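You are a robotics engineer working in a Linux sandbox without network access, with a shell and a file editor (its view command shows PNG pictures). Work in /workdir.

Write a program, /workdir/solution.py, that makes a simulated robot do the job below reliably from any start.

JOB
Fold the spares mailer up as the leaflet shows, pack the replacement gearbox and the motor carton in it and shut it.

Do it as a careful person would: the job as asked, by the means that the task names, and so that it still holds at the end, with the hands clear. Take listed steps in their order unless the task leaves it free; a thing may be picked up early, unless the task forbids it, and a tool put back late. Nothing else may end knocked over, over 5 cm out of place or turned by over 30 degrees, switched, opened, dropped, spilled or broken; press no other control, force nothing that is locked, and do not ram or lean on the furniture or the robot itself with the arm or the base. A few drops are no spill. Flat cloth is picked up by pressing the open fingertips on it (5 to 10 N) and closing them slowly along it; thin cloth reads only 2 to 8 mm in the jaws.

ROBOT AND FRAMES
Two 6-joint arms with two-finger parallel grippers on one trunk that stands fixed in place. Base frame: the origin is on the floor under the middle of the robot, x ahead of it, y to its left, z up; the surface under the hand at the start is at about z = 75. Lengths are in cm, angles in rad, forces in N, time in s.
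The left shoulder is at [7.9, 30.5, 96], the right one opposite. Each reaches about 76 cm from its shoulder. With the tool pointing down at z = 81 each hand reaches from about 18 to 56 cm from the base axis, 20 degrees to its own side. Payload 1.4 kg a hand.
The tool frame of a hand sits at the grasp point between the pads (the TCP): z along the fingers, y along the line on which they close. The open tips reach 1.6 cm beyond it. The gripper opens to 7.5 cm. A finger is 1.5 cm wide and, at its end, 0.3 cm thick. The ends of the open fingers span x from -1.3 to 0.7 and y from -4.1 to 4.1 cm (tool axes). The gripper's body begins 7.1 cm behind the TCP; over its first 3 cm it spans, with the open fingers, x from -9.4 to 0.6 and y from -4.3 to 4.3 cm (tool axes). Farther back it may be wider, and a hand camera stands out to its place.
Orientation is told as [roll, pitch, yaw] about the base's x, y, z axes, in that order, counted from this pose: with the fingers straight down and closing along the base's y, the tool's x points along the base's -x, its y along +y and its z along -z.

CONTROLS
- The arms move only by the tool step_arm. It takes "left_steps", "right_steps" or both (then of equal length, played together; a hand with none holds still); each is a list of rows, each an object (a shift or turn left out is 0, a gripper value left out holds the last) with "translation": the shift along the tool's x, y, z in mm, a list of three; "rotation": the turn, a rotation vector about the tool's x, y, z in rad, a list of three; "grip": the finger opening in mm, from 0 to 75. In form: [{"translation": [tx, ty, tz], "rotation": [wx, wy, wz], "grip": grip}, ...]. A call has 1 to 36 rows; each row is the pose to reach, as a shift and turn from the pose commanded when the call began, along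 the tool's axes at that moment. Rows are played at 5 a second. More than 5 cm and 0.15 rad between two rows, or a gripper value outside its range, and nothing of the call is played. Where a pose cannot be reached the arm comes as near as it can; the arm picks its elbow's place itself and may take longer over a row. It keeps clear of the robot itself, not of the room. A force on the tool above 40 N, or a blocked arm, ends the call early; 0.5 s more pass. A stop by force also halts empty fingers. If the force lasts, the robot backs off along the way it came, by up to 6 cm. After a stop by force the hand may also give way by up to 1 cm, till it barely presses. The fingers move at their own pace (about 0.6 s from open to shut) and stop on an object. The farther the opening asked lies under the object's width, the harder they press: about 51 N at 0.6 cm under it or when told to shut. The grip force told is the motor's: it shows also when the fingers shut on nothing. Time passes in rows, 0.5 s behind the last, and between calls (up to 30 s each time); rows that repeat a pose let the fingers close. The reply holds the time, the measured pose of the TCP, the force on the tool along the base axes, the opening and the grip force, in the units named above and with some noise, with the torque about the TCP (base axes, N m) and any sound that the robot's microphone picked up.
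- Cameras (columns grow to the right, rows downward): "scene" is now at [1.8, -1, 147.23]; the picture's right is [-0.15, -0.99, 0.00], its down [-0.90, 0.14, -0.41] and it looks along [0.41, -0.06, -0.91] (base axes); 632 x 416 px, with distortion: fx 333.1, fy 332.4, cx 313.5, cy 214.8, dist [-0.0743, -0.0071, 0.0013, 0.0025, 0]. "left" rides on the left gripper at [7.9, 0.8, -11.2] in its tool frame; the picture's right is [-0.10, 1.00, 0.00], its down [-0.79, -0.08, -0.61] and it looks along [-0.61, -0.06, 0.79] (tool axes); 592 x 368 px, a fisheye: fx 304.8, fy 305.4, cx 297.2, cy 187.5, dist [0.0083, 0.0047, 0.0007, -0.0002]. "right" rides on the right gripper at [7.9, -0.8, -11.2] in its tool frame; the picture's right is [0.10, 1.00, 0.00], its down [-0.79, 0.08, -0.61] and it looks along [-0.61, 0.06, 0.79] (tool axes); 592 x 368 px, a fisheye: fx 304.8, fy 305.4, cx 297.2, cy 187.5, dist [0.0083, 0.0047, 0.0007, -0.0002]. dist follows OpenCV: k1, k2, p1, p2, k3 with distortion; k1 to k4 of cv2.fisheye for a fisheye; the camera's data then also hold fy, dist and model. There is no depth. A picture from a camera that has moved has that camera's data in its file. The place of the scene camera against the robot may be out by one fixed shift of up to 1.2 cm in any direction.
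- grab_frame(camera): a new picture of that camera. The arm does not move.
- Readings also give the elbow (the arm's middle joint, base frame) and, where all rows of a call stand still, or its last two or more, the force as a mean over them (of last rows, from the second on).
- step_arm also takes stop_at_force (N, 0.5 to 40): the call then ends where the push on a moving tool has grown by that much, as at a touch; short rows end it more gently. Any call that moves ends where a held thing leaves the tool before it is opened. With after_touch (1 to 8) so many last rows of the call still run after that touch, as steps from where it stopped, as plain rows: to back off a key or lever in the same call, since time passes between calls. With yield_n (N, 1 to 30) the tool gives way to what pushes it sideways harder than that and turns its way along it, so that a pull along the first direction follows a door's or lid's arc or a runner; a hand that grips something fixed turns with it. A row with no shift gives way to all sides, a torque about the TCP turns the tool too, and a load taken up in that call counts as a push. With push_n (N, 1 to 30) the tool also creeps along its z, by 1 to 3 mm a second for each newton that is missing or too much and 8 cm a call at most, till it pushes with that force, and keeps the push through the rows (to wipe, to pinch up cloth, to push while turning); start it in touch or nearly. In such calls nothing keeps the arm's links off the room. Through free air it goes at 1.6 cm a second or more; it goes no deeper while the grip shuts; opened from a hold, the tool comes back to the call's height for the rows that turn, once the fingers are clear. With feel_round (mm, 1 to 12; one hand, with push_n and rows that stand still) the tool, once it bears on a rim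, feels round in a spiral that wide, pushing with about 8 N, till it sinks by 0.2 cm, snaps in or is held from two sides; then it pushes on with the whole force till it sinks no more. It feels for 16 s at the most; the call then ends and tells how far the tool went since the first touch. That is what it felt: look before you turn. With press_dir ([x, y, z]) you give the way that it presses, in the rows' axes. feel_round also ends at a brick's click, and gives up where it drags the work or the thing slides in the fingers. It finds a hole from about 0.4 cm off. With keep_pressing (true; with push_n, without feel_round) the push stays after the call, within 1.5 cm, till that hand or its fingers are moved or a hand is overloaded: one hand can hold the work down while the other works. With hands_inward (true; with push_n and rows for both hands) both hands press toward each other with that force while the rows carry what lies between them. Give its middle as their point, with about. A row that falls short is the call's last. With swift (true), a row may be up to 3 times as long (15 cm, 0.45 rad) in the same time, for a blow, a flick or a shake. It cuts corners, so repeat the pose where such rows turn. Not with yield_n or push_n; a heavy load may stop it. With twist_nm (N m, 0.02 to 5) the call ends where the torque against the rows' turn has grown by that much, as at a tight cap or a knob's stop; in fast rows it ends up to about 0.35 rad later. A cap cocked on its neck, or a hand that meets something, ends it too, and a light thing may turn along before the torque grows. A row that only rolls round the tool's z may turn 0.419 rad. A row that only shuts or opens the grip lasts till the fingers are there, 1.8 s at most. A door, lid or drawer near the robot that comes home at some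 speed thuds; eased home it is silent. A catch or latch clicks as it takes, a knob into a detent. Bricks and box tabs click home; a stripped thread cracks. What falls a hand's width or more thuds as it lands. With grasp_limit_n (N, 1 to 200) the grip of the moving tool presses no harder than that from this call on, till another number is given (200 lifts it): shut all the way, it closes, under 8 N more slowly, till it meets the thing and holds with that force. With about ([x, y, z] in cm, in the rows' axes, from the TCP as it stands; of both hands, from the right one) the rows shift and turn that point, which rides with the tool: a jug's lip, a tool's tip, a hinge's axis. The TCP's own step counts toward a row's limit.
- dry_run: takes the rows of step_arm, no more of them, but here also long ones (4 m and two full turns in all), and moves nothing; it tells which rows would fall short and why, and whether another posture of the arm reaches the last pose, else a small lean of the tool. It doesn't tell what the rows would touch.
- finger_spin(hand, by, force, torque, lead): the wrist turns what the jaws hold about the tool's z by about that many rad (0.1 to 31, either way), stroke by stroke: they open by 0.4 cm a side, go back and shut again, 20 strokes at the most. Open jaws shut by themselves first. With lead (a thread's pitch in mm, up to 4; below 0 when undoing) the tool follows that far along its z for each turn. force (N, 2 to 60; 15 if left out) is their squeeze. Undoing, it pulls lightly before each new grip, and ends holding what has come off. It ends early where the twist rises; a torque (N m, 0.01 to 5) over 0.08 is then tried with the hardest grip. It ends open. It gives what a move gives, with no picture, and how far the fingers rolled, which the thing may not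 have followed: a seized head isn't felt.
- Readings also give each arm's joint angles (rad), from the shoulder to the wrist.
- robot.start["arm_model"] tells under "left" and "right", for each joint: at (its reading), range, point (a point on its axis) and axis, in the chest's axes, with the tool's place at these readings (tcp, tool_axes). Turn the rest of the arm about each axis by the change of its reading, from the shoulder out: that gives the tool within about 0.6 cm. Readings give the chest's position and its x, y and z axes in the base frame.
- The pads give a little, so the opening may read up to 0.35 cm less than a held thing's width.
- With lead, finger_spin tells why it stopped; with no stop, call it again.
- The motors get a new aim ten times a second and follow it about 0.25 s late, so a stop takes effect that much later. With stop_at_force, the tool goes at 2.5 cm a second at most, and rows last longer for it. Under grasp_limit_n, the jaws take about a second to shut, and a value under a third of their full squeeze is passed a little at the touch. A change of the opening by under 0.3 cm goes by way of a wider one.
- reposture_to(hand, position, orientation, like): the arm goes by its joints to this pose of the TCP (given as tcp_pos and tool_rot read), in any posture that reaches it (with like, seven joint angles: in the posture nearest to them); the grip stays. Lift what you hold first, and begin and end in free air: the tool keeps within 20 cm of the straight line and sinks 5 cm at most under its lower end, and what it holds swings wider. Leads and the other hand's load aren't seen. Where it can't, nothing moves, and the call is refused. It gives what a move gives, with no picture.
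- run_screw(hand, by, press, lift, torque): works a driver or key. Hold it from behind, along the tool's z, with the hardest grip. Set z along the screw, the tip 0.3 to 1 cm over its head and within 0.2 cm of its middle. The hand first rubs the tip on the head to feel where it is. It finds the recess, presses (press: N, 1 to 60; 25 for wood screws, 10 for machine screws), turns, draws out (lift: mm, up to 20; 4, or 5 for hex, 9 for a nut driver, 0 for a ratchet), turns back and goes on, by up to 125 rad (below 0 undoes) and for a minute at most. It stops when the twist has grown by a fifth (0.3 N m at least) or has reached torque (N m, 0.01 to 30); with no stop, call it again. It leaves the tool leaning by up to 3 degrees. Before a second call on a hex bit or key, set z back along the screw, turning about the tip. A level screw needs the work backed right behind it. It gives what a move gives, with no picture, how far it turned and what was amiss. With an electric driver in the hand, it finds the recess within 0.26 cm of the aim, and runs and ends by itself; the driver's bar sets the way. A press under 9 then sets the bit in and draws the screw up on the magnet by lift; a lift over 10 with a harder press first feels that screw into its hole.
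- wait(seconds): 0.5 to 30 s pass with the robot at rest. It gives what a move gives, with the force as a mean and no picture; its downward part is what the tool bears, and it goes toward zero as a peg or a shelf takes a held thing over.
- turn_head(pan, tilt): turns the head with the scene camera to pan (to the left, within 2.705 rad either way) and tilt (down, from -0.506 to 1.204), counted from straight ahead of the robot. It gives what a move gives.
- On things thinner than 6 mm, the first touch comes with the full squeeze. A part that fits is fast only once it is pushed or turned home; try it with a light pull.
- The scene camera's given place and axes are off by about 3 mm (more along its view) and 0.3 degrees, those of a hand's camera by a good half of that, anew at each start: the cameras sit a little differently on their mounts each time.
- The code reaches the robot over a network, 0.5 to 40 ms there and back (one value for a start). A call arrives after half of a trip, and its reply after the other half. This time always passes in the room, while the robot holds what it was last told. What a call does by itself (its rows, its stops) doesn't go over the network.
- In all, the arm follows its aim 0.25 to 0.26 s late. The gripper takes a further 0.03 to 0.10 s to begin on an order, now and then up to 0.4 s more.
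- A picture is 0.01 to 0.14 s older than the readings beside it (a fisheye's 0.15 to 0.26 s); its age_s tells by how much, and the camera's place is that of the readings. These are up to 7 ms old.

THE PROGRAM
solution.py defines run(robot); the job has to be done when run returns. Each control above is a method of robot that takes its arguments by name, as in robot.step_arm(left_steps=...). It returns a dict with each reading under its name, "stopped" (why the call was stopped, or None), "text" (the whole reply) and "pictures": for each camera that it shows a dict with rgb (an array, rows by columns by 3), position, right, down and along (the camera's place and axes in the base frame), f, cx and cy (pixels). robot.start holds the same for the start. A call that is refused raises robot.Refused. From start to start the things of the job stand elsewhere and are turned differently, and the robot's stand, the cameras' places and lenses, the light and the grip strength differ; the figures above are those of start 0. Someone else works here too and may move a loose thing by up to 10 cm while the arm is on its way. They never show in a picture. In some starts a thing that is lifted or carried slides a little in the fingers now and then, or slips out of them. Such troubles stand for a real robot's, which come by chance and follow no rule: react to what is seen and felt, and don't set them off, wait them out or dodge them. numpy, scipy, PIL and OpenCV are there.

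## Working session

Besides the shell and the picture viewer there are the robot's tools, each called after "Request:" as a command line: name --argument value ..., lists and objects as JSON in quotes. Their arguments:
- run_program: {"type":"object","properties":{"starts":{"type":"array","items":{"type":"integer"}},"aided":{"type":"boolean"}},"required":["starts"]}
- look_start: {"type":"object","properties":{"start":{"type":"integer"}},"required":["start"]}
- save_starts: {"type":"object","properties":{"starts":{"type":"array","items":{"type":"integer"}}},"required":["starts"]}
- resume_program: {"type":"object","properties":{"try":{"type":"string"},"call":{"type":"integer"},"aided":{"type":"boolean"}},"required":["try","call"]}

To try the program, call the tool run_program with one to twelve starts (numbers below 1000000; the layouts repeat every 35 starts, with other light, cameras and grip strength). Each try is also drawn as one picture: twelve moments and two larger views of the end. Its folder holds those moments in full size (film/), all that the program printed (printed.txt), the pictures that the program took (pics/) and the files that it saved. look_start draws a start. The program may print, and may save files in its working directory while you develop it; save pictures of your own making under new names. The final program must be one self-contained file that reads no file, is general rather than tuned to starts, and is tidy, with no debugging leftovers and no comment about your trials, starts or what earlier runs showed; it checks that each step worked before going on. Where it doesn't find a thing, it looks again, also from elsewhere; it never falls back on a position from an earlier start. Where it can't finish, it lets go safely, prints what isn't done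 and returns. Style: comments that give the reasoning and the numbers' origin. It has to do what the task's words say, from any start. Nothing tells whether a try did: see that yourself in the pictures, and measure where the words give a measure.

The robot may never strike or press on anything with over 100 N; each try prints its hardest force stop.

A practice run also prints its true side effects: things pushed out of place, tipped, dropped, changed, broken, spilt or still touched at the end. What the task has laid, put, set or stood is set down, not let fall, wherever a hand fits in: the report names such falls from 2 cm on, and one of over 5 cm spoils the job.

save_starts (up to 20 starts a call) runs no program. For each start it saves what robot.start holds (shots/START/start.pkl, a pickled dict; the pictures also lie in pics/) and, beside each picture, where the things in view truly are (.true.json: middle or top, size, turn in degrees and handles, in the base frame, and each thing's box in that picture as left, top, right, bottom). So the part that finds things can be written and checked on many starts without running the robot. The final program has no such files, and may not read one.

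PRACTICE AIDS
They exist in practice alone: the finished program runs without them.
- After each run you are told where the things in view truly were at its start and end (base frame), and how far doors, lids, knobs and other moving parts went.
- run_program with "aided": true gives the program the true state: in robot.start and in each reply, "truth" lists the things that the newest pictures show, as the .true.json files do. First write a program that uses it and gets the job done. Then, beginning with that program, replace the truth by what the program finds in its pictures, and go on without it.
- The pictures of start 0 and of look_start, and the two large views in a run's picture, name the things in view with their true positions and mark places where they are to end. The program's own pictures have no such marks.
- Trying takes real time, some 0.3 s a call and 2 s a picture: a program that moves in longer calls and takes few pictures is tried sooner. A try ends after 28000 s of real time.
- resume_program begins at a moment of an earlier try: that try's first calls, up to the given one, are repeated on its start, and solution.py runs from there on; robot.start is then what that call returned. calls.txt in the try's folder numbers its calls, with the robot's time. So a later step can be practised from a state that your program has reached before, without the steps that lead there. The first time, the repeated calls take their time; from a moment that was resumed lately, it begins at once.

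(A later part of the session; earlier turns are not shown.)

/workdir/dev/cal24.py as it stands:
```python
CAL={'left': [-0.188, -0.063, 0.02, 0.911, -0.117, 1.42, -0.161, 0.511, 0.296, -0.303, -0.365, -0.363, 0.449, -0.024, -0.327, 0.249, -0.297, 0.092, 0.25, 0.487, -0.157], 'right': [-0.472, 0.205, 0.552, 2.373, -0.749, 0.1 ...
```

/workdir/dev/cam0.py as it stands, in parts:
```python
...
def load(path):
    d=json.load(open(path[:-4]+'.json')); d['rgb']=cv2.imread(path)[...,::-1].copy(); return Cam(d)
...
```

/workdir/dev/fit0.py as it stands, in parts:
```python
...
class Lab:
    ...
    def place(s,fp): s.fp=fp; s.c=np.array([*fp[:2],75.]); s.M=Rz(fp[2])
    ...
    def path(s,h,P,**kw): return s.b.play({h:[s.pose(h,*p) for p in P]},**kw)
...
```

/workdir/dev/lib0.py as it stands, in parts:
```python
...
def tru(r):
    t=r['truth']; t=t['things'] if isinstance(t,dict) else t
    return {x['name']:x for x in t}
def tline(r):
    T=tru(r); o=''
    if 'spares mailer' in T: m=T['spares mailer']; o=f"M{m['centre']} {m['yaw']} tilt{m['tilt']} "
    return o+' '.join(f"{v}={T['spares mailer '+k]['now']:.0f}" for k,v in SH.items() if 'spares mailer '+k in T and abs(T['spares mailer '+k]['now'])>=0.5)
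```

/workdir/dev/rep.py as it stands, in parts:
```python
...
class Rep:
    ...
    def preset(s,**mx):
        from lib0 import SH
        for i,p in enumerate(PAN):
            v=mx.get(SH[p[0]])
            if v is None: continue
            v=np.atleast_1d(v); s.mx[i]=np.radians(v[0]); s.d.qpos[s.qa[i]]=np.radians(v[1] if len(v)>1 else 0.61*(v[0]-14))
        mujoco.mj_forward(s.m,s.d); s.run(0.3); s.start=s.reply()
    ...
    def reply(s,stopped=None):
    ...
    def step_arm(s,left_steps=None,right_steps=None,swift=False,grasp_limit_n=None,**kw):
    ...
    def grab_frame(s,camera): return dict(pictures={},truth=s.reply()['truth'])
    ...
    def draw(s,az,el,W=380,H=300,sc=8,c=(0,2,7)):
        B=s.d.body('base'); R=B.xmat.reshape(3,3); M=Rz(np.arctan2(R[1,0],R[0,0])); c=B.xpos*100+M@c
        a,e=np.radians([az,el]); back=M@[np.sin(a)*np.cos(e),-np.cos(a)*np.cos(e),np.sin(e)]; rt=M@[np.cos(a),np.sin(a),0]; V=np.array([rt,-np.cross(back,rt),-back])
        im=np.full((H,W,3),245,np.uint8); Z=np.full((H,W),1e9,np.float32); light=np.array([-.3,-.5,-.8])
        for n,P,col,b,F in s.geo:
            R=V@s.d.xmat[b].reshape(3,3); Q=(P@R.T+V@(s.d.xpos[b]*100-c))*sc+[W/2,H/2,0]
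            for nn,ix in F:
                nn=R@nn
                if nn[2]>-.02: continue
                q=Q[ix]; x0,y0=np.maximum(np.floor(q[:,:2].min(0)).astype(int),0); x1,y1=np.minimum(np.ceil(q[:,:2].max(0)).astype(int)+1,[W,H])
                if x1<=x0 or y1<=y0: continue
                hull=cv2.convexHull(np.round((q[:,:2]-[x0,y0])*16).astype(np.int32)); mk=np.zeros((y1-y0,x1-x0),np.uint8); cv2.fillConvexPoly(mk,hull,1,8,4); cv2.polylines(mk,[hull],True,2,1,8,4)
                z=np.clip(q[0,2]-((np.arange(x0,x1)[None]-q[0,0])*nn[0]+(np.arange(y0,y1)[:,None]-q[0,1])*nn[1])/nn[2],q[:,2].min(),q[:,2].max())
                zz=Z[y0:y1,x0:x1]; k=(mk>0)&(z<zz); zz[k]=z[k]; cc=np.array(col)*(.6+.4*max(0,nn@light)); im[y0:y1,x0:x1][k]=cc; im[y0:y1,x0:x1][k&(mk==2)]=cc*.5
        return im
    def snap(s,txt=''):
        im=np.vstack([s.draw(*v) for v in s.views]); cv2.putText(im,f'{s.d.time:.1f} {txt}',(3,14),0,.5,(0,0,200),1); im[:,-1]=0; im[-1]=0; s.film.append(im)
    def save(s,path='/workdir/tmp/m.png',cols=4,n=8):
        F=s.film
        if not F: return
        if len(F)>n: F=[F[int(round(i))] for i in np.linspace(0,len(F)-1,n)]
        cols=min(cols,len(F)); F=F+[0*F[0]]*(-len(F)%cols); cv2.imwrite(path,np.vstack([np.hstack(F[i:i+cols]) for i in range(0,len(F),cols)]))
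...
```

View /workdir/tmp/m.png

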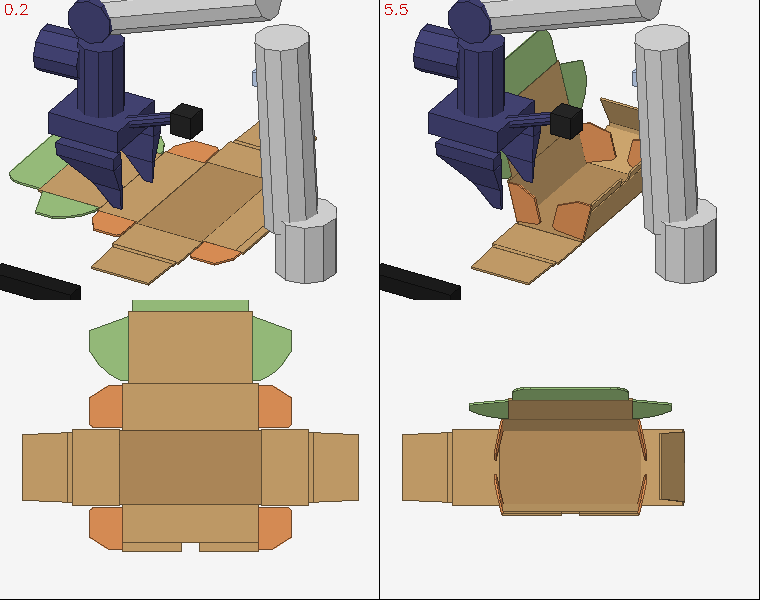

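```bash
cd /workdir && mkdir -p src && sed -i 's/^        for n,P,col,b,F in s.geo:$/        for n,P,col,b,F in s.geo:\n            if col==(220,220,220): continue/' dev/rep.py && cat > src/p1.py <<'E'
"""Fold a roll-end mailer, pack the gearbox and the motor carton in it and shut it.

Lengths are in cm and in the base frame unless said otherwise.
"""
import cv2
import numpy as np
from scipy.spatial.transform import Rotation

TABLE = 75.0                        # height of the table top, from the task
UP = np.array([0.0, 0.0, 1.0])
HANDS = ("left", "right")
SIGN = {"left": 1, "right": -1}     # the side of the base's y axis that an arm is on
OTHER = {"left": "right", "right": "left"}


class Failed(Exception):
    """A step could not be done; the text says which."""


def unit(v):
    v = np.asarray(v, float)
    return v / np.linalg.norm(v, axis=-1, keepdims=True)


def turn(vector):
    """The matrix of a rotation vector."""
    return cv2.Rodrigues(np.asarray(vector, float))[0]


def turn_of(matrix):
    """The rotation vector of a matrix."""
    return Rotation.from_matrix(matrix).as_rotvec()


def about_z(angle):
    return turn([0, 0, angle])


def wrap(angle, period=2 * np.pi):
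    return (angle + period / 2) % period - period / 2


def cosd(degrees):
    return np.cos(np.radians(degrees))


def sind(degrees):
    return np.sin(np.radians(degrees))


# ------------------------------------------------------------------------------------ arms

# Link lengths and joint ranges are those of robot.start["arm_model"].
SHOULDER = np.array([6.0, 30.0, 96.0])
SHOULDER_OFFSET, UPPER_ARM, FOREARM, ELBOW_OFFSET, WRIST_LINK = 2.0, 26.4, 24.5, 6.0, 7.4
WRIST_IN_TOOL = np.array([-4.4, 0.0, -16.63])
JOINT_LOW = np.array([-2.58, -1.536, 0.035, -1.536, 0.035, -2.059])
JOINT_HIGH = np.array([3.019, 2.059, 3.054, 1.536, 3.106, 2.059])
TOOL_DOWN = np.diag([-1.0, 1.0, -1.0])
TIP = np.array([0.0, 0.0, 1.3])     # where the shut fingertips touch, in the tool frame


def forward(hand, q):
    """The fingertips' place and the tool's axes, and each joint's place and axis."""
    s = SIGN[hand]
    shoulder = SHOULDER * [1, s, 1]
    plane = about_z(-s * q[0])
    pivot = shoulder + plane[:, 0] * SHOULDER_OFFSET
    elbow = pivot + plane @ turn([0, q[1], 0]) @ [0, 0, UPPER_ARM]
    fore = plane @ turn([0, q[1] + q[2] - np.pi / 2, 0])
    knuckle = elbow + fore @ [FOREARM, 0, ELBOW_OFFSET]
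    link = fore @ turn([0, q[3] - np.pi / 2, 0])
    wrist = knuckle - link[:, 2] * WRIST_LINK
    flange = link @ turn([s * (q[4] - np.pi / 2), 0, 0])
    axes = flange @ about_z(s * q[5]) @ TOOL_DOWN
    places = np.array([shoulder, pivot, elbow, knuckle, wrist, wrist])
    spins = np.array([-s * UP, plane[:, 1], plane[:, 1], plane[:, 1], s * link[:, 0], s * flange[:, 2]])
    return wrist + axes @ (TIP - WRIST_IN_TOOL), axes, places, spins


def inverse(hand, tip, axes):
    """The joint angles for a pose, and the room (rad) left to the nearest limit."""
    s = SIGN[hand]
    wrist = tip + axes @ (WRIST_IN_TOOL - TIP) - SHOULDER * [1, s, 1]
    bearing = np.arctan2(wrist[1], wrist[0])
    local = about_z(-bearing) @ axes @ TOOL_DOWN
    pitch = np.arctan2(local[0, 2], local[2, 2])
    roll = -np.arcsin(np.clip(local[1, 2], -1, 1))
    spin = np.arctan2(local[1, 0], local[1, 1])
    out = np.hypot(wrist[0], wrist[1]) - SHOULDER_OFFSET + WRIST_LINK * np.sin(pitch)
    up = wrist[2] + WRIST_LINK * np.cos(pitch)
    fore, span = np.hypot(FOREARM, ELBOW_OFFSET), np.hypot(out, up)
    bend = np.arccos(np.clip((span ** 2 - UPPER_ARM ** 2 - fore ** 2) / (2 * UPPER_ARM * fore), -1, 1))
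    lift = np.arctan2(out, up) - np.arctan2(fore * np.sin(bend), UPPER_ARM + fore * np.cos(bend))
    elbow = bend + np.arctan2(ELBOW_OFFSET, FOREARM)
    q = np.array([-s * bearing, lift, elbow, pitch + np.pi - lift - elbow, np.pi / 2 + s * roll, s * spin])
    return q, min((q - JOINT_LOW).min(), (JOINT_HIGH - q).min(), (UPPER_ARM + fore - span) / 10)


class Pose:
    """Where the point between the fingertips is, the tool's axes and the opening (cm)."""

    def __init__(self, tip, axes, grip=0.0):
        self.tip, self.axes, self.grip = np.asarray(tip, float), axes, grip

    def shifted(self, by):
        return Pose(self.tip + by, self.axes, self.grip)

    def gripping(self, grip):
        return Pose(self.tip, self.axes, grip)

    def backed(self, distance):
        """Drawn back along the fingers."""
        return self.shifted(-distance * self.axes[:, 2])

    def toward(self, other, share):
        swing = turn(share * turn_of(other.axes @ self.axes.T))
        return Pose(self.tip + share * (other.tip - self.tip), swing @ self.axes, other.grip)


class Arms:
    """Moves the hands to true poses; `error(hand, q)` tells how the truth differs from the readings."""

    def __init__(self, robot, error):
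        self.robot, self.error, self.reply = robot, error, robot.start
        self.sent = {hand: self.reading(hand) for hand in HANDS}
        self.aim = {hand: self.pose(hand) for hand in HANDS}

    def joints(self, hand):
        return np.delete(np.array(self.reply[hand + "_joint angles"], float), 2)  # the third is a dummy

    def width(self, hand):
        return self.reply[hand + "_width"]

    def reading(self, hand):
        axes = Rotation.from_euler("xyz", self.reply[hand + "_tool_rot"]).as_matrix() @ TOOL_DOWN
        return Pose(self.reply[hand + "_tcp_pos"] + axes @ TIP, axes, self.width(hand))

    def pose(self, hand):
        """Where the hand truly is."""
        read, off = self.reading(hand), self.error(hand, self.joints(hand))
        return Pose(read.tip + off[:3], turn(off[3:]) @ read.axes, read.grip)

    def order(self, hand, pose):
        """The pose to command so that the hand truly comes to `pose`."""
        asked = pose
        for _ in range(2):
            off = self.error(hand, inverse(hand, asked.tip, asked.axes)[0])
            asked = Pose(pose.tip - off[:3], turn(-off[3:]) @ pose.axes, pose.grip)
        return asked

    def room(self, hand, pose):
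        asked = self.order(hand, pose)
        return inverse(hand, asked.tip, asked.axes)[1]

    def move(self, paths, speed=20.0, settle=0, **options):
        """Take each hand named in `paths` through its poses at `speed` cm/s, in step with the other."""
        paths = {hand: [path] if isinstance(path, Pose) else list(path) for hand, path in paths.items()}
        rows = {hand: [self.aim[hand]] for hand in paths}
        for leg in range(max(map(len, paths.values()))):
            ends = {hand: (rows[hand][-1], path[min(leg, len(path) - 1)]) for hand, path in paths.items()}
            # Five rows are played a second, and a row may turn by 0.15 rad at most.
            count = int(np.ceil(max(max(np.linalg.norm(b.tip - a.tip) / (speed / 5),
                                        np.linalg.norm(turn_of(b.axes @ a.axes.T)) / 0.135, 1)
                                    for a, b in ends.values())))
            for hand, (a, b) in ends.items():
                rows[hand] += [a.toward(b, (k + 1) / count) for k in range(count)]
        rows = {hand: poses[1:] + poses[-1:] * settle for hand, poses in rows.items()}
        for first in range(0, len(next(iter(rows.values()))), 36):
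            self._play({hand: poses[first:first + 36] for hand, poses in rows.items()}, options)
        return self.reply

    def _play(self, rows, options):
        steps, orders = {}, {}
        for hand, poses in rows.items():
            origin = self.sent[hand]
            orders[hand] = [self.order(hand, pose) for pose in poses]
            steps[hand + "_steps"] = [
                {"translation": (10 * (origin.axes.T @ (p.tip - p.axes @ TIP - origin.tip) + TIP)).tolist(),
                 "rotation": turn_of(origin.axes.T @ p.axes).tolist(),
                 "grip": float(np.clip(10 * p.grip, 0, 75))} for p in orders[hand]]
        self.reply = self.robot.step_arm(**steps, **options)
        for hand in rows:
            self.sent[hand], self.aim[hand] = orders[hand][-1], rows[hand][-1]
            if self.reply["stopped"]:
                self.sent[hand], self.aim[hand] = self.reading(hand), self.pose(hand)
E
cat > src/p3.py <<'E'


# ------------------------------------------------------------------------------------ the job

class Side:
    """Poses for one hand, told along the mailer's edges from the middle of its base.

    u runs toward the hand's own side, v toward the robot and z up from the table, so the
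    same numbers serve both hands.
    """

    def __init__(self, hand, place):
        axes = about_z(wrap(place[2], np.pi / 2))
        self.origin = np.array([place[0], place[1], TABLE])
        self.u, self.v = SIGN[hand] * axes[:, 1], -axes[:, 0]

    def __call__(self, u, v, z, out=0.0, back=0.0, grip=0.0, spin=0.0):
        """At rest the fingers point down and close along u, with the camera toward the robot.

        In degrees: `spin` turns the camera toward the hand's own side, then the wrist leans
        `back` toward the robot and `out` to its own side.
        """
        plane = sind(out) * self.u + cosd(out) * UP
        across = cosd(out) * self.u - sind(out) * UP
        along = -(cosd(back) * plane + sind(back) * self.v)
        camera = cosd(spin) * (cosd(back) * self.v - sind(back) * plane) + sind(spin) * across
        axes = np.column_stack([camera, np.cross(along, camera), along])
        return Pose(self.origin + u * self.u + v * self.v + z * UP, axes, grip)


def arc(side, hinge, v, keys, back=0.0, grip=0.0):
    """Poses round a crease on the table at u = hinge; keys are (angle, radius, outward lean)."""
    keys = np.array(keys, float)
    poses = []
    for a, b in zip(keys, keys[1:]):
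        for angle, radius, out in np.linspace(a, b, int(np.ceil(abs(b[0] - a[0]) / 10)) + 1)[1:]:
            poses.append(side(hinge + radius * cosd(angle), v, radius * sind(angle), out, back, grip))
    return poses


class Job:
    def __init__(self, arms, eyes):
        self.arms, self.eyes, self.move = arms, eyes, arms.move

    def side(self, hand):
        return Side(hand, self.eyes.place)

    def lid_hand(self):
        return "left" if np.cos(self.eyes.place[2]) > 0 else "right"

    def back_wall(self):
        work = self.lid_hand()
        hold = OTHER[work]
        w, h = self.side(work), self.side(hold)
        self.move({hold: [h(3.3, 0, 8, 48), h(3.3, 0, 2, 48)], work: [w(26, 0, 8, -3), w(26, 0, 2, -3)]})
        self.move({hold: h(3.3, 0, -3.5, 48), work: w(26, 0, -0.6, -3)}, 6)
        self.move({work: w(23.0, 0, -0.5, -3)}, 4); note('butt')
        self.move({work: arc(w, 19.5, 0, [(0, 3.5, -3), (40, 3.5, 0), (105, 3.5, 30)])}, 6); note('tuck')
        self.move({work: [w(24, 0, 3, 45), w(21.5, 0, 0.6, 50)]}, 10); note('under')
        self.move({work: w(20.0, 0, 0.4, 50)}, 4); note('under')
        self.move({work: arc(w, 4.65, 0, [(2, 15.3, 50), (50, 15.0, 50)])}, 10); note('50')
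        self.move({work: arc(w, 4.65, 0, [(50, 15, 50), (90, 9, 45), (120, 5.2, 35), (140, 5, 30)])}, 10); note('140')
        self.move({work: arc(w, 4.65, 0, [(140, 5, 30), (100, 6, 45), (60, 7, 50)]) + [w(16, 0, 9, 40)]}, 15); note('off')

    def front_wall(self):
        hold = self.lid_hand()
        work = OTHER[hold]
        w, h = self.side(work), self.side(hold)
        self.move({hold: [h(18, 14, 14, 0, 25), h(10, 18, 18, 0, 35), h(1, 14, 14, -5, 35), h(2, 2.5, 2, -5, 35)],
                   work: [w(5, 0, 4, 45), w(11.7, -2.5, 2, -3, 10)]}); note('pre')
        self.move({hold: h(2, 2.5, -3.5, -5, 35), work: w(11.7, -2.5, -0.6, -3, 10)}, 6)
        self.move({work: w(8.5, -2.5, -0.5, -3, 10)}, 4); note('butt')
        self.move({work: arc(w, 4.65, -2.5, [(0, 3.85, -3), (30, 3.85, 0), (90, 4.2, 35), (140, 4.5, 45)], 10)}, 6); note('140')
        self.move({work: arc(w, 4.65, -2.5, [(140, 4.5, 45), (60, 5, 50)], 10) + [w(12, 0, 8, 40)]}, 15); note('off')
E
cat > dev/h.py <<'E'
"""harness: runs src on the replica with truth"""
import sys; sys.path.insert(0,'/workdir/dev')
from rep import Rep
from lib0 import tru, tline
exec(open('/workdir/src/p1.py').read()); exec(open('/workdir/src/p3.py').read())
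np.set_printoptions(precision=1,suppress=True,linewidth=200)
exec(open('/workdir/dev/te.py').read())
QUIET=False
def note(n):
    if QUIET: return
    r=J.arms.reply; o=''
    for h in HANDS:
        s=J.side(h); A=np.array([s.u,s.v,UP]); o+=f" {h[0].upper()}{A@(J.arms.pose(h).tip-s.origin)}F{np.round(A@r[h+'_force']).astype(int)}"
    print(f"{r['t']} {n}:{o} |",tline(r),r['text'],{k:(v[0],v[-1]) for k,v in R.hits.items()} or ''); R.hits.clear(); R.snap(n)
def setup(pre={},**k):
    global R,J
    R=Rep(**k); R.preset(**pre); a=Arms(R,lambda h,q:np.zeros(6)); J=Job(a,TruthEyes(a)); return R,J
E
cat > dev/te.py <<'E'
class TruthEyes:
    def __init__(s,arms): s.arms=arms; s.look()
    def look(s,*a,**k):
        T=tru(s.arms.reply); m=T['spares mailer']; s.place=np.array([*m['centre'][:2],np.radians(m['yaw'])]); s.angle={k[14:]:v['now'] for k,v in T.items() if k.startswith('spares mailer ') and 'now' in v}; s.T=T
E
cat > tmp/t.py <<'E'
exec(open('/workdir/dev/h.py').read())
R,J=setup(pose=(40,4,180),items=((45,45,0),(45,-45,0))); R.views=[(90,0)]
J.back_wall(); J.eyes.look(); J.front_wall(); R.save(n=12)
E
python3 tmp/t.py
```

```text
5.2 butt: L[ 2.5 -0.9  0.4]F[ 7  8 21] R[25.9 -0.2  0. ]F[13  3  5] | M[40.64, 3.23, 75.13] 179.6 tilt0   
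7.7 tuck: L[ 2.5 -1.1  0.4]F[ 6  6 20] R[17.8 -0.3  4.8]F[-1  1  8] | M[40.69, 3.29, 75.13] 179.4 tilt0 T=119  
9.0 under: L[ 2.4 -1.1  0.4]F[ 6  6 19] R[21.6 -0.1  0.7]F[ 2 -1  1] | M[40.71, 3.29, 75.13] 179.4 tilt0 T=67  
9.7 under: L[ 2.4 -1.2  0.4]F[ 5  5 19] R[20.6 -0.2  0.4]F[ 6 -2  1] | M[40.72, 3.29, 75.13] 179.4 tilt0 T=68  
12.0 50: L[ 2.2 -1.3  0.4]F[ 4  5 18] R[14.7 -0.3 11.4]F[2 0 0] | M[40.74, 3.28, 75.13] 179.4 tilt0 B=32 LID=27 T=70  
14.9 140: L[ 2.1 -1.4  0.4]F[ 3  4 17] R[ 0.7 -0.3  3.8]F[2 3 2] | M[40.77, 3.3, 75.12] 179.4 tilt0 B=20 LID=136 T=74  
17.4 off: L[ 2.1 -1.5  0.4]F[ 3  3 17] R[15.9  0.1  9. ]F[-1  1 -1] | M[40.79, 3.31, 75.13] 179.4 tilt0 B=11 LID=74 T=70  
22.1 pre: L[11.8 -2.5  2.1]F[2 3 0] R[2.2 2.7 1.9]F[2 2 0] | M[40.27, 4.19, 75.14] 179.9 tilt0 B=9 LID=75 T=68  
24.7 butt: L[10.2 -3.1  0.4]F[8 4 6] R[1.1 1.5 0.7]F[ 9 12 25] | M[40.97, 4.66, 75.13] 179.8 tilt0 B=9 LID=75 T=67  
27.8 140: L[ 1.7 -2.3  1.6]F[-1 -4 -6] R[-2.4  1.3  0.7]F[-5  5 12] | M[41.57, 6.29, 75.13] 179.2 tilt0 B=9 LID=76 T=67  {'hands': (25.2, 27.8)}
30.3 off: L[11.8  0.1  7.9]F[-1  2 -1] R[-2.7  1.5  0.7]F[-5  4 12] | M[41.76, 6.04, 75.14] 179.1 tilt0 B=10 LID=76 T=67  {'hands': (27.8, 28.7)}
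```

View /workdir/tmp/m.png

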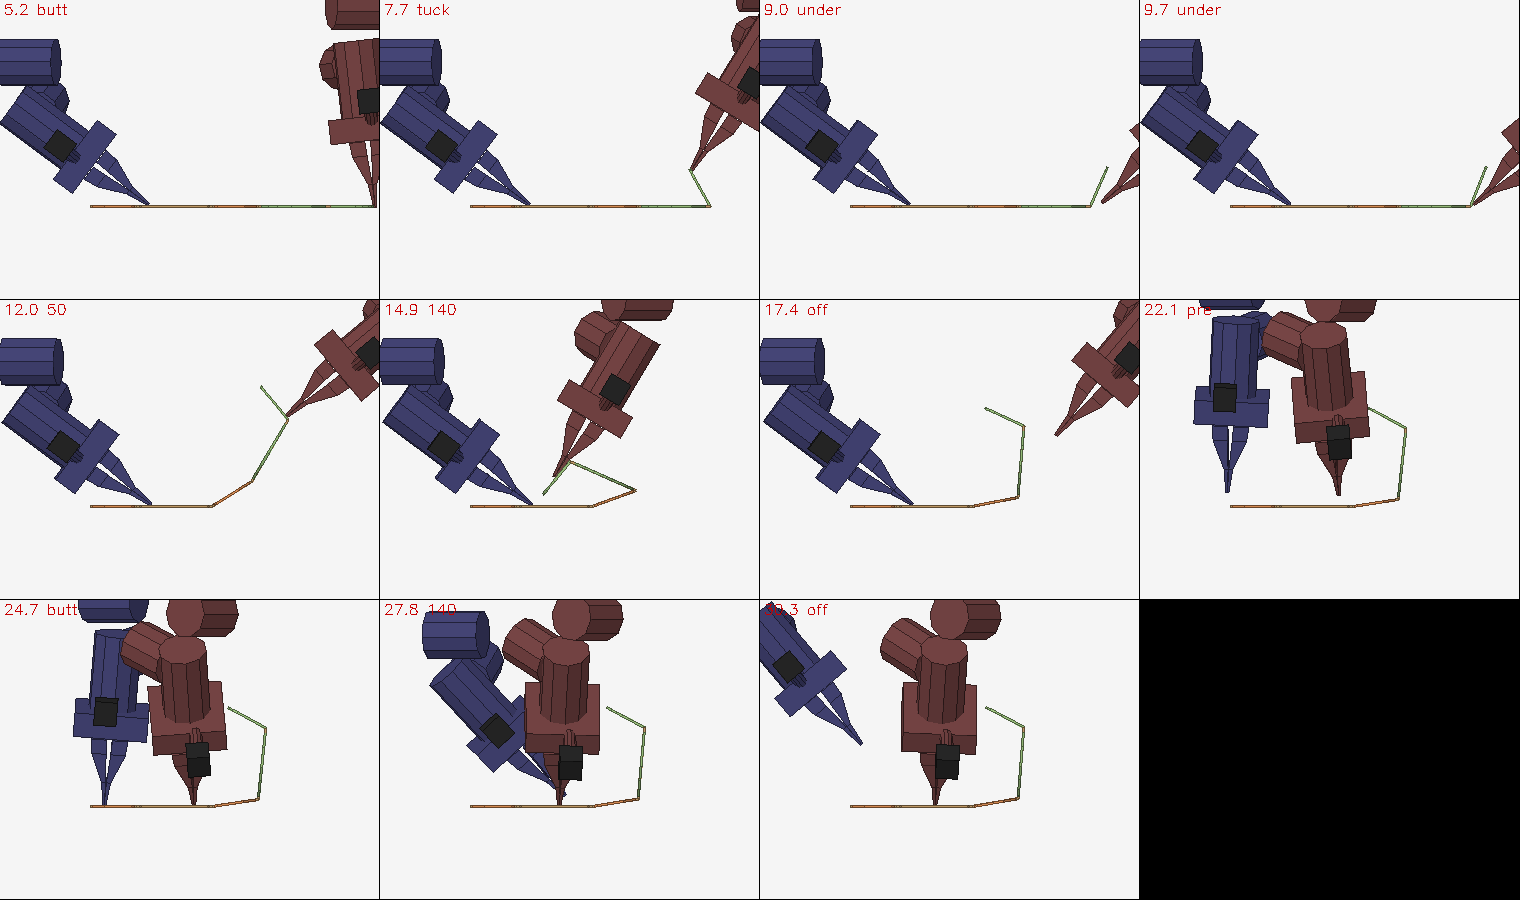

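```bash
cd /workdir && cat > dev/real.py <<'E'

import pickle, time
np.set_printoptions(precision=1,suppress=True,linewidth=200)
SH={'front wall':'F','back wall':'B','lid':'LID','tuck flap':'T','left front ear':'lfe','right front ear':'rfe','left back ear':'lbe','right back ear':'rbe','left outer wall':'lo','right outer wall':'ro','left wall top':'lt','right wall top':'rt','left inner wall':'li','right inner wall':'ri','left lid wing':'lw','right lid wing':'rw'}
_T={}
def tru(r):
    t=r['truth']; t=t['things'] if isinstance(t,dict) else t
    _T.update({x['name']:x for x in t}); return _T
def tline(r):
    T=tru(r); m=T['spares mailer']
    return f"M{m['centre']} {m['yaw']} tilt{m['tilt']} "+' '.join(f"{v}={T['spares mailer '+k]['now']:.0f}" for k,v in SH.items() if 'spares mailer '+k in T and abs(T['spares mailer '+k]['now'])>=1.5)
_out=open('log.txt','w')
def say(*a): print(*a,file=_out,flush=True)
def extra(r): return [l for l in r['text'].split('\n') if not l.startswith(('t:','left_','right_','left j','right j','chest','head'))]
def note(n):
    r=J.arms.reply; o=''
    for h in HANDS:
        s=J.side(h); A=np.array([s.u,s.v,UP]); o+=f" {h[0].upper()}{A@(J.arms.pose(h).tip-s.origin)}F{np.round(A@r[h+'_force']).astype(int)}"
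    say(f"{r['t']} {n}:{o} |",tline(r))
class Spy:
    def __init__(s,r): s.r=r; s.start=r.start; s.Refused=r.Refused; tru(r.start)
    def __getattr__(s,n):
        def f(**k):
            r=getattr(s.r,n)(**k)
            if 'truth' in r: tru(r)
            if n=='step_arm' and extra(r): say('   !',r['t'],extra(r))
            return r
        return f
def skew(v): return np.array([[0,-v[2],v[1]],[v[2],0,-v[0]],[-v[1],v[0],0]])
def old_basis(h,q):
    t,R,P,A=forward(h,q); p=t-R@TIP; tip=p+R@[0,0,1.6]; Jm=np.vstack([np.cross(A,tip-P).T,A.T])/57.3; Z=np.zeros((3,3))
    pts=[(1.47,(P[1]+P[2])/2,2),(0.98,(P[2]+P[3])/2,3),(0.47,(P[3]+P[4])/2,4),(0.4,P[4],5),(0.7,p+R@[-4.4,0,-9],6)]
    g=np.array([sum(m*.0981*((c-P[j])[0]*A[j][1]-(c-P[j])[1]*A[j][0]) for m,c,k in pts if j<k) for j in range(6)])-[0,7,5,.5,0,0]
    return np.hstack([Jm*1.5,np.vstack([R,Z])*.15,np.vstack([Z,R])/57.3*.3,np.vstack([np.eye(3),Z])*1.0,np.vstack([-skew(tip-P[0]),np.eye(3)])[:,:2]/57.3*1.0,(Jm*g)[:,1:5]*[.1,.1,.5,.5]])
def setup(robot):
    global J
    a=Arms(Spy(robot),lambda h,q:old_basis(h,q)@CAL[h]); J=Job(a,TruthEyes(a)); return J
def see(*c):
    for x in c: J.arms.robot.grab_frame(camera=x)
E
cat > dev/mk2.sh <<'E'
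#!/bin/bash
cd /workdir; cat src/p1.py src/p3.py dev/te.py dev/cal24.py dev/real.py "$@" > solution.py; python3 -m py_compile solution.py; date
E
chmod +x dev/mk2.sh
cat > dev/e9.py <<'E'
def run(robot):
    J=setup(robot); A=J.arms; rec=[]; L,Rr=J.side('left'),J.side('right')
    def mv(p,sp=12,**k):
        A.move(p,sp,settle=3,**k); r=A.reply
        for h in p: rec.append(dict(h=h,qc=inverse(h,A.sent[h].tip,A.sent[h].axes)[0],q=A.joints(h),F=r[h+'_force'],T=r[h+'_torque']))
    for out,back,spin in ((0,0,0),(35,10,0),(10,30,60)):
        mv({'right':Rr(26,-6,3,out,back,0,spin),'left':L(26,6,3,out,back,0,spin)})
        for d in ((0,0,-2),(0,0,-4),(1.2,0,-4),(0,1.2,-4),(-1.2,0,-4),(0,-1.2,-4),(0,0,3)):
            mv({'right':Rr(26+d[0],-6+d[1],d[2],out,back,0,spin),'left':L(26+d[0],6+d[1],d[2],out,back,0,spin)})
    pickle.dump(rec,open('rec.pkl','wb'))
    # friction: finger on table, card on table
    mv({'right':Rr(26,-6,3,0,10)}); mv({'right':Rr(26,-6,-4,0,10)})
    for v in (0,-8): mv({'right':Rr(26,v,-4,0,10)},4); note('table')
    mv({'right':[Rr(26,-6,4,0,10),Rr(2,-2,4,0,10)]}); mv({'right':Rr(2,-2,-4,0,10)})
    for u in (7,2): mv({'right':Rr(u,-2,-4,0,10)},4); note('card')
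    mv({'right':Rr(2,-2,8,0,10)})
    # self clearance
    for out,back in ((0,10),(20,30),(45,10)):
        mv({'right':Rr(12,2,6,out,back),'left':L(12,2,6,out,back)})
        st={}
        for h,S in (('left',L),('right',Rr)):
            o=A.sent[h]; st[h+'_steps']=[dict(translation=(o.axes.T@S.u*-4*k).tolist()) for k in range(1,33)]
        r=robot.dry_run(**st); say(out,back,r['text'][:900],list(r))
    r=robot.step_arm(**st); A.reply=r; say(extra(r)); note('near'); see('scene','left')
E
dev/mk2.sh dev/e9.py
```

```text
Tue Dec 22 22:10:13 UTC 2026
```

Request:
run_program --starts '[24]' --aided true

```text
start 24: the program ran to its end; ended at 70 s after 42 calls; force stops 13, the hardest at 61 N; side effects: none; picture: runs/014_start24/film.png
truly, at the start (base frame, cm): spares mailer middle [37.6, -1.3, 75.1], turned -107.0 degrees; replacement gearbox middle [55.8, 15.9, 76.0], turned 77.0 degrees; spares mailer inside top [38.0, -1.4, 75.3], turned -107.0 degrees; motor carton middle [53.0, -25.1, 76.0], turned 6.0 degrees; spares mailer right inner wall middle [32.2, -18.7, 75.1], turned to -0.0 degrees (shut 90.0, open 0.0); spares mailer left inner wall middle [43.0, 16.2, 75.1], turned to -0.0 degrees (shut 90.0, open 0.0); clipboard middle [45.5, 71.0, 75.9], turned -84.0 degrees; spares mailer left front ear middle [33.6, 11.0, 75.1], turned to -0.0 degrees (shut 90.0, open 0.0); spares mailer right wall top middle [33.2, -15.7, 75.1], turned to -0.0 degrees (shut 90.0, open 0.0); spares mailer left wall top middle [42.1, 13.1, 75.1], turned to -0.0 degrees (shut 90.0, open 0.0); packing box middle [-7.0, 63.0, 79.0], turned 3.0 degrees; spares mailer left outer wall middle [41.1, 10.0, 75.1], turned to -0.0 degrees (shut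 90.0, open 0.0); spares mailer right outer wall middle [34.1, -12.6, 75.1], turned to -0.0 degrees (shut 90.0, open 0.0); packing box lid middle [-7.5, 72.0, 89.0], turned to 105.0 degrees (shut 0.0, open 120.0); spares mailer right back ear middle [41.6, -13.5, 75.1], turned to 0.0 degrees (shut 90.0, open 0.0)
truly, at the end (base frame, cm): spares mailer middle [37.6, -1.3, 75.2], turned -107.0 degrees; replacement gearbox middle [55.8, 15.9, 76.0], turned 77.0 degrees; spares mailer inside top [38.0, -1.4, 75.3], turned -107.0 degrees; motor carton middle [53.0, -25.1, 76.0], turned 6.0 degrees; spares mailer front wall middle [30.4, 1.0, 75.2], turned to 0.0 degrees (shut 90.0, open 0.0); spares mailer back wall middle [44.9, -3.5, 75.2], turned to 0.0 degrees (shut 90.0, open 0.0); spares mailer right outer wall middle [34.1, -12.5, 75.2], turned to 0.0 degrees (shut 90.0, open 0.0); spares mailer left front ear middle [33.6, 11.0, 75.2], turned to 0.0 degrees (shut 90.0, open 0.0); spares mailer right front ear middle [27.4, -9.1, 75.2], turned to 0.0 degrees (shut 90.0, open 0.0); spares mailer left outer wall middle [41.1, 10.0, 75.2], turned to 0.0 degrees (shut 90.0, open 0.0); spares mailer right back ear middle [41.6, -13.5, 75.2], turned to 0.0 degrees (shut 90.0, open 0.0); spares mailer left back ear middle [47.8, 6.6, 75.2], turned to 0.0 degrees (shut 90.0, open 0.0); spares mailer right wall top middle [33.2, -15.7, 75.2], turned to -0.0 degrees (shut 90.0, open 0.0); spares mailer left wall top middle [42.1, 13.1, 75.2], turned to -0.0 degrees (shut 90.0, open 0.0); spares mailer lid middle [52.0, -5.7, 75.2], turned to -0.0 degrees (shut 90.0, open 0.0); spares mailer right inner wall middle [32.2, -18.7, 75.2], turned to -0.0 degrees (shut 90.0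, open 0.0)
truly, parts that move: spares mailer right inner wall turns from 90 (shut) to 0 (open) degrees: -0 at the start, -0 to -0 on the way, -0 at the end; spares mailer left inner wall turns from 90 (shut) to 0 (open) degrees: -0 at the start, -0 to -0 on the way, -0 at the end; spares mailer left front ear turns from 90 (shut) to 0 (open) degrees: -0 at the start, -0 to -0 on the way, 0 at the end; spares mailer right wall top turns from 90 (shut) to 0 (open) degrees: -0 at the start, -0 to -0 on the way, -0 at the end; spares mailer left wall top turns from 90 (shut) to 0 (open) degrees: -0 at the start, -0 to -0 on the way, -0 at the end; spares mailer left outer wall turns from 90 (shut) to 0 (open) degrees: -0 at the start, -0 to -0 on the way, 0 at the end; spares mailer right outer wall turns from 90 (shut) to 0 (open) degrees: -0 at the start, -0 to -0 on the way, 0 at the end; packing box lid turns from 0 (shut) to 120 (open) degrees: 105 at the start, 105 to 105 on the way, 105 at the end
```

```bash
cd /workdir; cut -c1-420 runs/014_start24/log.txt; cat > tmp/a.py <<'E'
exec(open('/workdir/src/p1.py').read()); import pickle
np.set_printoptions(precision=2,suppress=True,linewidth=200)
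rec=pickle.load(open('/workdir/runs/014_start24/rec.pkl','rb'))
D=[];T=[]
for e in rec:
    t,R,P,A=forward(e['h'],e['q']); p=t-R@TIP; J=np.vstack([np.cross(A,(p-P)/100).T,A.T]); tau=-J.T@np.r_[e['F'],e['T']]
    if e['h']=='right': print(np.degrees(e['qc']-e['q']),tau,e['F'])
E
python3 tmp/a.py
```

```text
   ! 17.3 ['stops so far: 1, the hardest at 40 N', 'stopped in row 4 (left hand): the force on the tool passed its limit at 40 N (the readings are from after the stop); the commanded pose is now the measured one']
   ! 18.4 ['stops so far: 2, the hardest at 46 N', 'stopped in row 3 (right hand): the force on the tool passed its limit at 46 N (the readings are from after the stop); the commanded pose is now the measured one']
   ! 20.1 ['stops so far: 2, the hardest at 46 N']
   ! 20.9 ['stops so far: 3, the hardest at 46 N', 'stopped in row 2 (right hand): the force on the tool passed its limit at 44 N (the readings are from after the stop); the commanded pose is now the measured one']
   ! 21.8 ['stops so far: 4, the hardest at 46 N', 'stopped in row 2 (left hand): the force on the tool passed its limit at 40 N (the readings are from after the stop); the commanded pose is now the measured one']
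   ! 23.1 ['stops so far: 5, the hardest at 46 N', 'stopped in row 4 (right hand): the force on the tool passed its limit at 41 N (the readings are from after the stop); the commanded pose is now the measured one']
   ! 24.6 ['stops so far: 5, the hardest at 46 N']
   ! 27.8 ['stops so far: 5, the hardest at 46 N']
   ! 29.0 ['stops so far: 6, the hardest at 46 N', 'stopped in row 4 (right hand): the force on the tool passed its limit at 44 N (the readings are from after the stop); the commanded pose is now the measured one']
   ! 29.9 ['stops so far: 7, the hardest at 46 N', 'stopped in row 2 (right hand): the force on the tool passed its limit at 44 N (the readings are from after the stop); the commanded pose is now the measured one']
   ! 30.9 ['stops so far: 8, the hardest at 60 N', 'stopped in row 3 (right hand): the force on the tool passed its limit at 60 N (the readings are from after the stop); the commanded pose is now the measured one']
   ! 32.2 ['stops so far: 9, the hardest at 60 N', 'stopped in row 3 (right hand): the force on the tool passed its limit at 55 N (the readings are from after the stop); the commanded pose is now the measured one']
   ! 33.1 ['stops so far: 10, the hardest at 61 N', 'stopped in row 3 (right hand): the force on the tool passed its limit at 61 N (the readings are from after the stop); the commanded pose is now the measured one']
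   ! 34.0 ['stops so far: 11, the hardest at 61 N', 'stopped in row 2 (right hand): the force on the tool passed its limit at 46 N (the readings are from after the stop); the commanded pose is now the measured one']
   ! 35.6 ['stops so far: 11, the hardest at 61 N']
   ! 38.3 ['stops so far: 11, the hardest at 61 N']
   ! 39.7 ['stops so far: 12, the hardest at 61 N', 'stopped in row 5 (right hand): the force on the tool passed its limit at 45 N (the readings are from after the stop); the commanded pose is now the measured one']
   ! 40.5 ['stops so far: 13, the hardest at 61 N', 'stopped in row 2 (right hand): the force on the tool passed its limit at 40 N (the readings are from after the stop); the commanded pose is now the measured one']
40.5 table: L[26.1  6.1  2.6]F[ 0  0 -1] R[25.7 -6.6  0.2]F[-1  1  3] | M[37.6, -1.3, 75.1] -107.0 tilt0 
   ! 42.8 ['stops so far: 13, the hardest at 61 N']
42.8 table: L[26.1  6.1  2.6]F[1 1 0] R[25.9 -6.5 -0.6]F[ 2  8 35] | M[37.6, -1.3, 75.1] -107.0 tilt0 
   ! 47.0 ['stops so far: 13, the hardest at 61 N']
   ! 48.9 ['stops so far: 13, the hardest at 61 N']
   ! 51.4 ['stops so far: 13, the hardest at 61 N']
51.4 card: L[26.1  6.1  2.6]F[-1  0  0] R[ 2.1 -2.3 -0. ]F[-1  2 18] | M[37.6, -1.3, 75.1] -107.0 tilt0 
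   ! 54.0 ['stops so far: 13, the hardest at 61 N']
54.0 card: L[26.1  6.1  2.6]F[0 0 0] R[ 1.7 -2.1 -0.1]F[ 5  1 20] | M[37.6, -1.3, 75.1] -107.0 tilt0 
   ! 56.1 ['stops so far: 13, the hardest at 61 N']
   ! 58.9 ['stops so far: 13, the hardest at 61 N']
0 10 left hand would fall short: row 14 (row 14: the arm would meet the other arm; short by 0.4 cm and 0.0 rad; no clear posture reaches the last pose from here; it does with the tool turned by [-0.244, 0.087, -0.052] rad about the base axes) ['stopped', 'text', 'left hand would fall short', 'truth', 'pictures']
   ! 60.8 ['stops so far: 13, the hardest at 61 N']
20 30 every row is in reach ['stopped', 'text', 'every row is in reach', 'truth', 'pictures']
   ! 63.0 ['stops so far: 13, the hardest at 61 N']
45 10 every row is in reach ['stopped', 'text', 'every row is in reach', 'truth', 'pictures']
['stops so far: 13, the hardest at 61 N']
69.9 near: L[-0.   2.   5.2]F[3 2 1] R[0.1 1.5 5.4]F[3 0 2] | M[37.6, -1.3, 75.2] -107.0 tilt0 
[ 0.04  0.35 -0.21 -0.33  0.24  0.3 ] [ 0.12 -0.11 -0.36 -0.27 -0.01  0.04] [-0.9, -0.5, 0.3]
[ 0.11  3.17  0.69 -3.44  0.24  0.26] [ 0.04  3.43  0.82 -1.08  0.12  0.06] [-3.2, -0.4, 14.4]
[ 0.03  5.93  1.74 -7.81  0.24  0.29] [ 0.24  7.24  2.61 -1.63  0.15  0.02] [-3.6, -0.9, 28.5]
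[-0.27  5.49  2.47 -8.03  2.44 -0.18] [-0.34  7.71  3.86 -0.99  0.62 -0.13] [-0.2, 1.2, 28.5]
[ 0.9   5.54  2.87 -7.51  0.69  0.99] [ 0.83  7.77  4.32 -0.8  -0.01  0.1 ] [1.3, -2.8, 28.9]
[ 1.02  5.51  2.03 -8.96 -1.21  1.05] [ 1.3   7.04  2.57 -1.63 -0.44  0.23] [-2.9, -4.5, 27.5]
[-0.05  5.28  1.73 -9.78  0.65  0.04] [ 0.09  6.5   2.02 -1.92  0.24 -0.02] [-3.5, -0.3, 26.1]
[ 0.21 -0.46  0.19  0.08  0.64  0.3 ] [-0.06 -0.    0.28  0.25  0.07 -0.  ] [0.9, 0.2, -0.6]
[-0.37  0.2   0.25 -0.55 -0.37 -0.06] [-0.13  0.34  0.42  0.13  0.15 -0.07] [0.9, 0.5, 1.0]
[ 0.06  0.   -0.13  0.07 -0.03 -0.01] [ 0.55  0.16  0.5   0.23 -0.15  0.01] [0.8, -1.9, -0.2]
[-0.06 -0.04 -0.01 -0.05  0.04 -0.01] [ 0.81  0.69  0.75  0.17 -0.07 -0.07] [0.5, -2.8, 2.2]
[ 1.87  4.92  0.53 -6.73  8.04 -2.39] [ 3.13  6.27  0.6  -1.59  2.01 -0.64] [-10.9, -11.6, 32.0]
[ 0.03 -0.09  0.07 -0.06  0.05  0.02] [ 0.09  0.55 -0.06 -0.31  0.48 -0.25] [-0.8, -0.2, 3.5]
[ 0.02 -0.04  0.05 -0.01 -0.03  0.12] [ 0.62  0.42  0.42  0.08 -0.02 -0.04] [0.0, -2.2, 1.4]
[ 0.03 -0.06  0.15 -0.13  0.1   0.14] [ 0.09  0.18  0.03 -0.14  0.19 -0.14] [0.0, -0.3, 1.3]
[-0.54 -1.   -0.03  3.12 -1.74 -0.23] [ 0.21 -0.24  0.05  0.11 -0.2   0.02] [0.5, -0.6, -1.3]
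[-0.79 -3.46 -0.06  4.19 -2.58  0.86] [ 0.31 -0.21  0.05  0.04 -0.08 -0.01] [1.1, -0.9, -1.3]
[ 0.01  0.04 -0.   -0.04 -0.   -0.04] [-0.2   0.59  0.48  0.23 -0.02  0.01] [-0.1, 0.8, 2.3]
[-0.    0.05 -0.04  0.08 -0.01 -0.11] [-0.76  1.73  0.29  0.17  0.    0.  ] [-4.2, 2.5, 9.5]
[-0.    0.01 -0.07  0.12 -0.04 -0.02] [ 0.42 -0.8   0.13 -0.02  0.06  0.01] [3.0, -1.5, -4.7]
[-0.05  0.09 -0.06 -0.09 -0.05 -0.  ] [-1.11  0.17 -0.64 -0.27  0.44 -0.14] [-3.7, 3.8, 2.7]
[ 0.08  0.03 -0.1  -0.06  0.03  0.08] [-1.19  2.04 -1.88 -0.72 -0.19 -0.02] [-12.4, 3.6, 17.0]
[-0.05 -0.03  0.06 -0.05  0.06  0.06] [-0.61  0.75  0.47  0.24  0.11  0.01] [-0.9, 2.2, 3.4]
[ 0.01 -1.28 -0.35  1.5   0.52  0.46] [-0.02 -0.06  0.08  0.05  0.02  0.03] [0.5, 0.0, -0.5]
```

```bash
cd /workdir && cat >> tmp/a.py <<'E'
print()
for i,e in enumerate(rec[:18]):
    t,R,P,A=forward(e['h'],e['q']); p=t-R@TIP; J=np.vstack([np.cross(A,(p-P)/100).T,A.T]); tau=-J.T@np.r_[e['F'],e['T']]
    D.append(e['qc']-e['q']);T.append(tau)
    w=-np.linalg.solve(J.T,np.array([80,80,80,10,10,10])*D[-1])
    print(e['h'],np.degrees(D[-1]),w,e['F'],e['T'])
D=np.array(D);T=np.array(T); print((D*T).sum(0)/(D*D).sum(0))
E
python3 tmp/a.py | tail -20
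```

```text
right [ 0.04  0.35 -0.21 -0.33  0.24  0.3 ] [-2.75 -0.43  1.07  0.1  -0.64  0.01] [-0.9, -0.5, 0.3] [0.06, 0.04, 0.01]
left [ 0.17  0.2  -0.02 -0.5  -0.07  0.13] [-0.69  0.82  0.84 -0.13 -0.12 -0.  ] [-2.1, -0.3, 0.6] [0.02, -0.02, -0.02]
right [ 0.11  3.17  0.69 -3.44  0.24  0.26] [-6.21 -0.81 15.65 -0.   -1.28 -0.05] [-3.2, -0.4, 14.4] [0.0, -0.04, 0.01]
left [-0.02  2.79  0.85 -3.55 -0.07  0.06] [-3.38  0.52 12.18 -0.18 -0.67 -0.04] [-2.2, 0.2, 12.3] [-0.07, 0.01, -0.04]
right [ 0.03  5.93  1.74 -7.81  0.24  0.29] [-7.89 -0.5  30.44 -0.23 -1.35 -0.06] [-3.6, -0.9, 28.5] [-0.05, 0.01, -0.05]
left [-0.    5.34  1.61 -7.19 -0.19  0.07] [-6.32  1.08 23.42 -0.36 -1.21 -0.06] [-5.1, 1.5, 22.2] [-0.08, -0.16, 0.01]
right [-0.27  5.49  2.47 -8.03  2.44 -0.18] [-1.22  1.02 29.57 -0.25  0.34  0.05] [-0.2, 1.2, 28.5] [-0.06, 0.2, -0.02]
left [-0.89  5.16  1.84 -7.82  0.91 -0.92] [-4.1  -3.03 23.22  0.24 -0.55 -0.03] [-3.3, -2.5, 22.7] [0.02, -0.14, 0.01]
right [ 0.9   5.54  2.87 -7.51  0.69  0.99] [ 0.99 -4.38 30.43  0.43  0.88  0.07] [1.3, -2.8, 28.9] [0.07, 0.48, 0.03]
left [ 0.14  5.19  2.8  -6.41  0.5   0.16] [ 2.61  0.25 24.13 -0.19  0.97 -0.01] [0.9, 0.7, 23.9] [-0.02, 0.21, 0.0]
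right [ 1.02  5.51  2.03 -8.96 -1.21  1.05] [-3.53 -4.82 29.3   0.33 -0.24 -0.07] [-2.9, -4.5, 27.5] [0.05, 0.03, -0.02]
left [ 0.72  5.11  2.17 -7.42 -2.09  0.69] [-0.64  3.02 23.26 -0.38  0.13  0.03] [-3.5, 2.0, 22.0] [-0.12, -0.08, 0.02]
right [-0.05  5.28  1.73 -9.78  0.65  0.04] [-4.35  0.1  28.04 -0.27 -0.38 -0.04] [-3.5, -0.3, 26.1] [-0.06, 0.11, -0.07]
left [-0.34  4.85  1.61 -9.29 -1.79 -0.26] [-3.47 -0.8  22.2   0.22 -0.36 -0.04] [-2.8, -0.1, 21.8] [0.01, -0.1, -0.01]
right [ 0.21 -0.46  0.19  0.08  0.64  0.3 ] [ 3.15 -1.   -1.36  0.29  0.79  0.07] [0.9, 0.2, -0.6] [0.05, -0.01, 0.02]
left [-0.46 -0.09 -0.13 -0.21 -0.99 -0.38] [-0.85 -1.76 -0.36  0.47 -0.16 -0.02] [1.1, 0.3, -0.9] [0.06, -0.05, 0.04]
right [-0.37  0.2   0.25 -0.55 -0.37 -0.06] [ 1.29  1.15  1.76 -0.36  0.44  0.19] [0.9, 0.5, 1.0] [-0.01, 0.04, -0.01]
left [-0.22  0.29 -0.05  0.07 -0.09 -0.22] [-1.44 -1.37  0.89  0.32 -0.37  0.21] [-2.4, -0.5, -0.3] [0.0, 0.01, 0.01]
[51.77 74.14 75.98 10.78 11.49  8.51]
```

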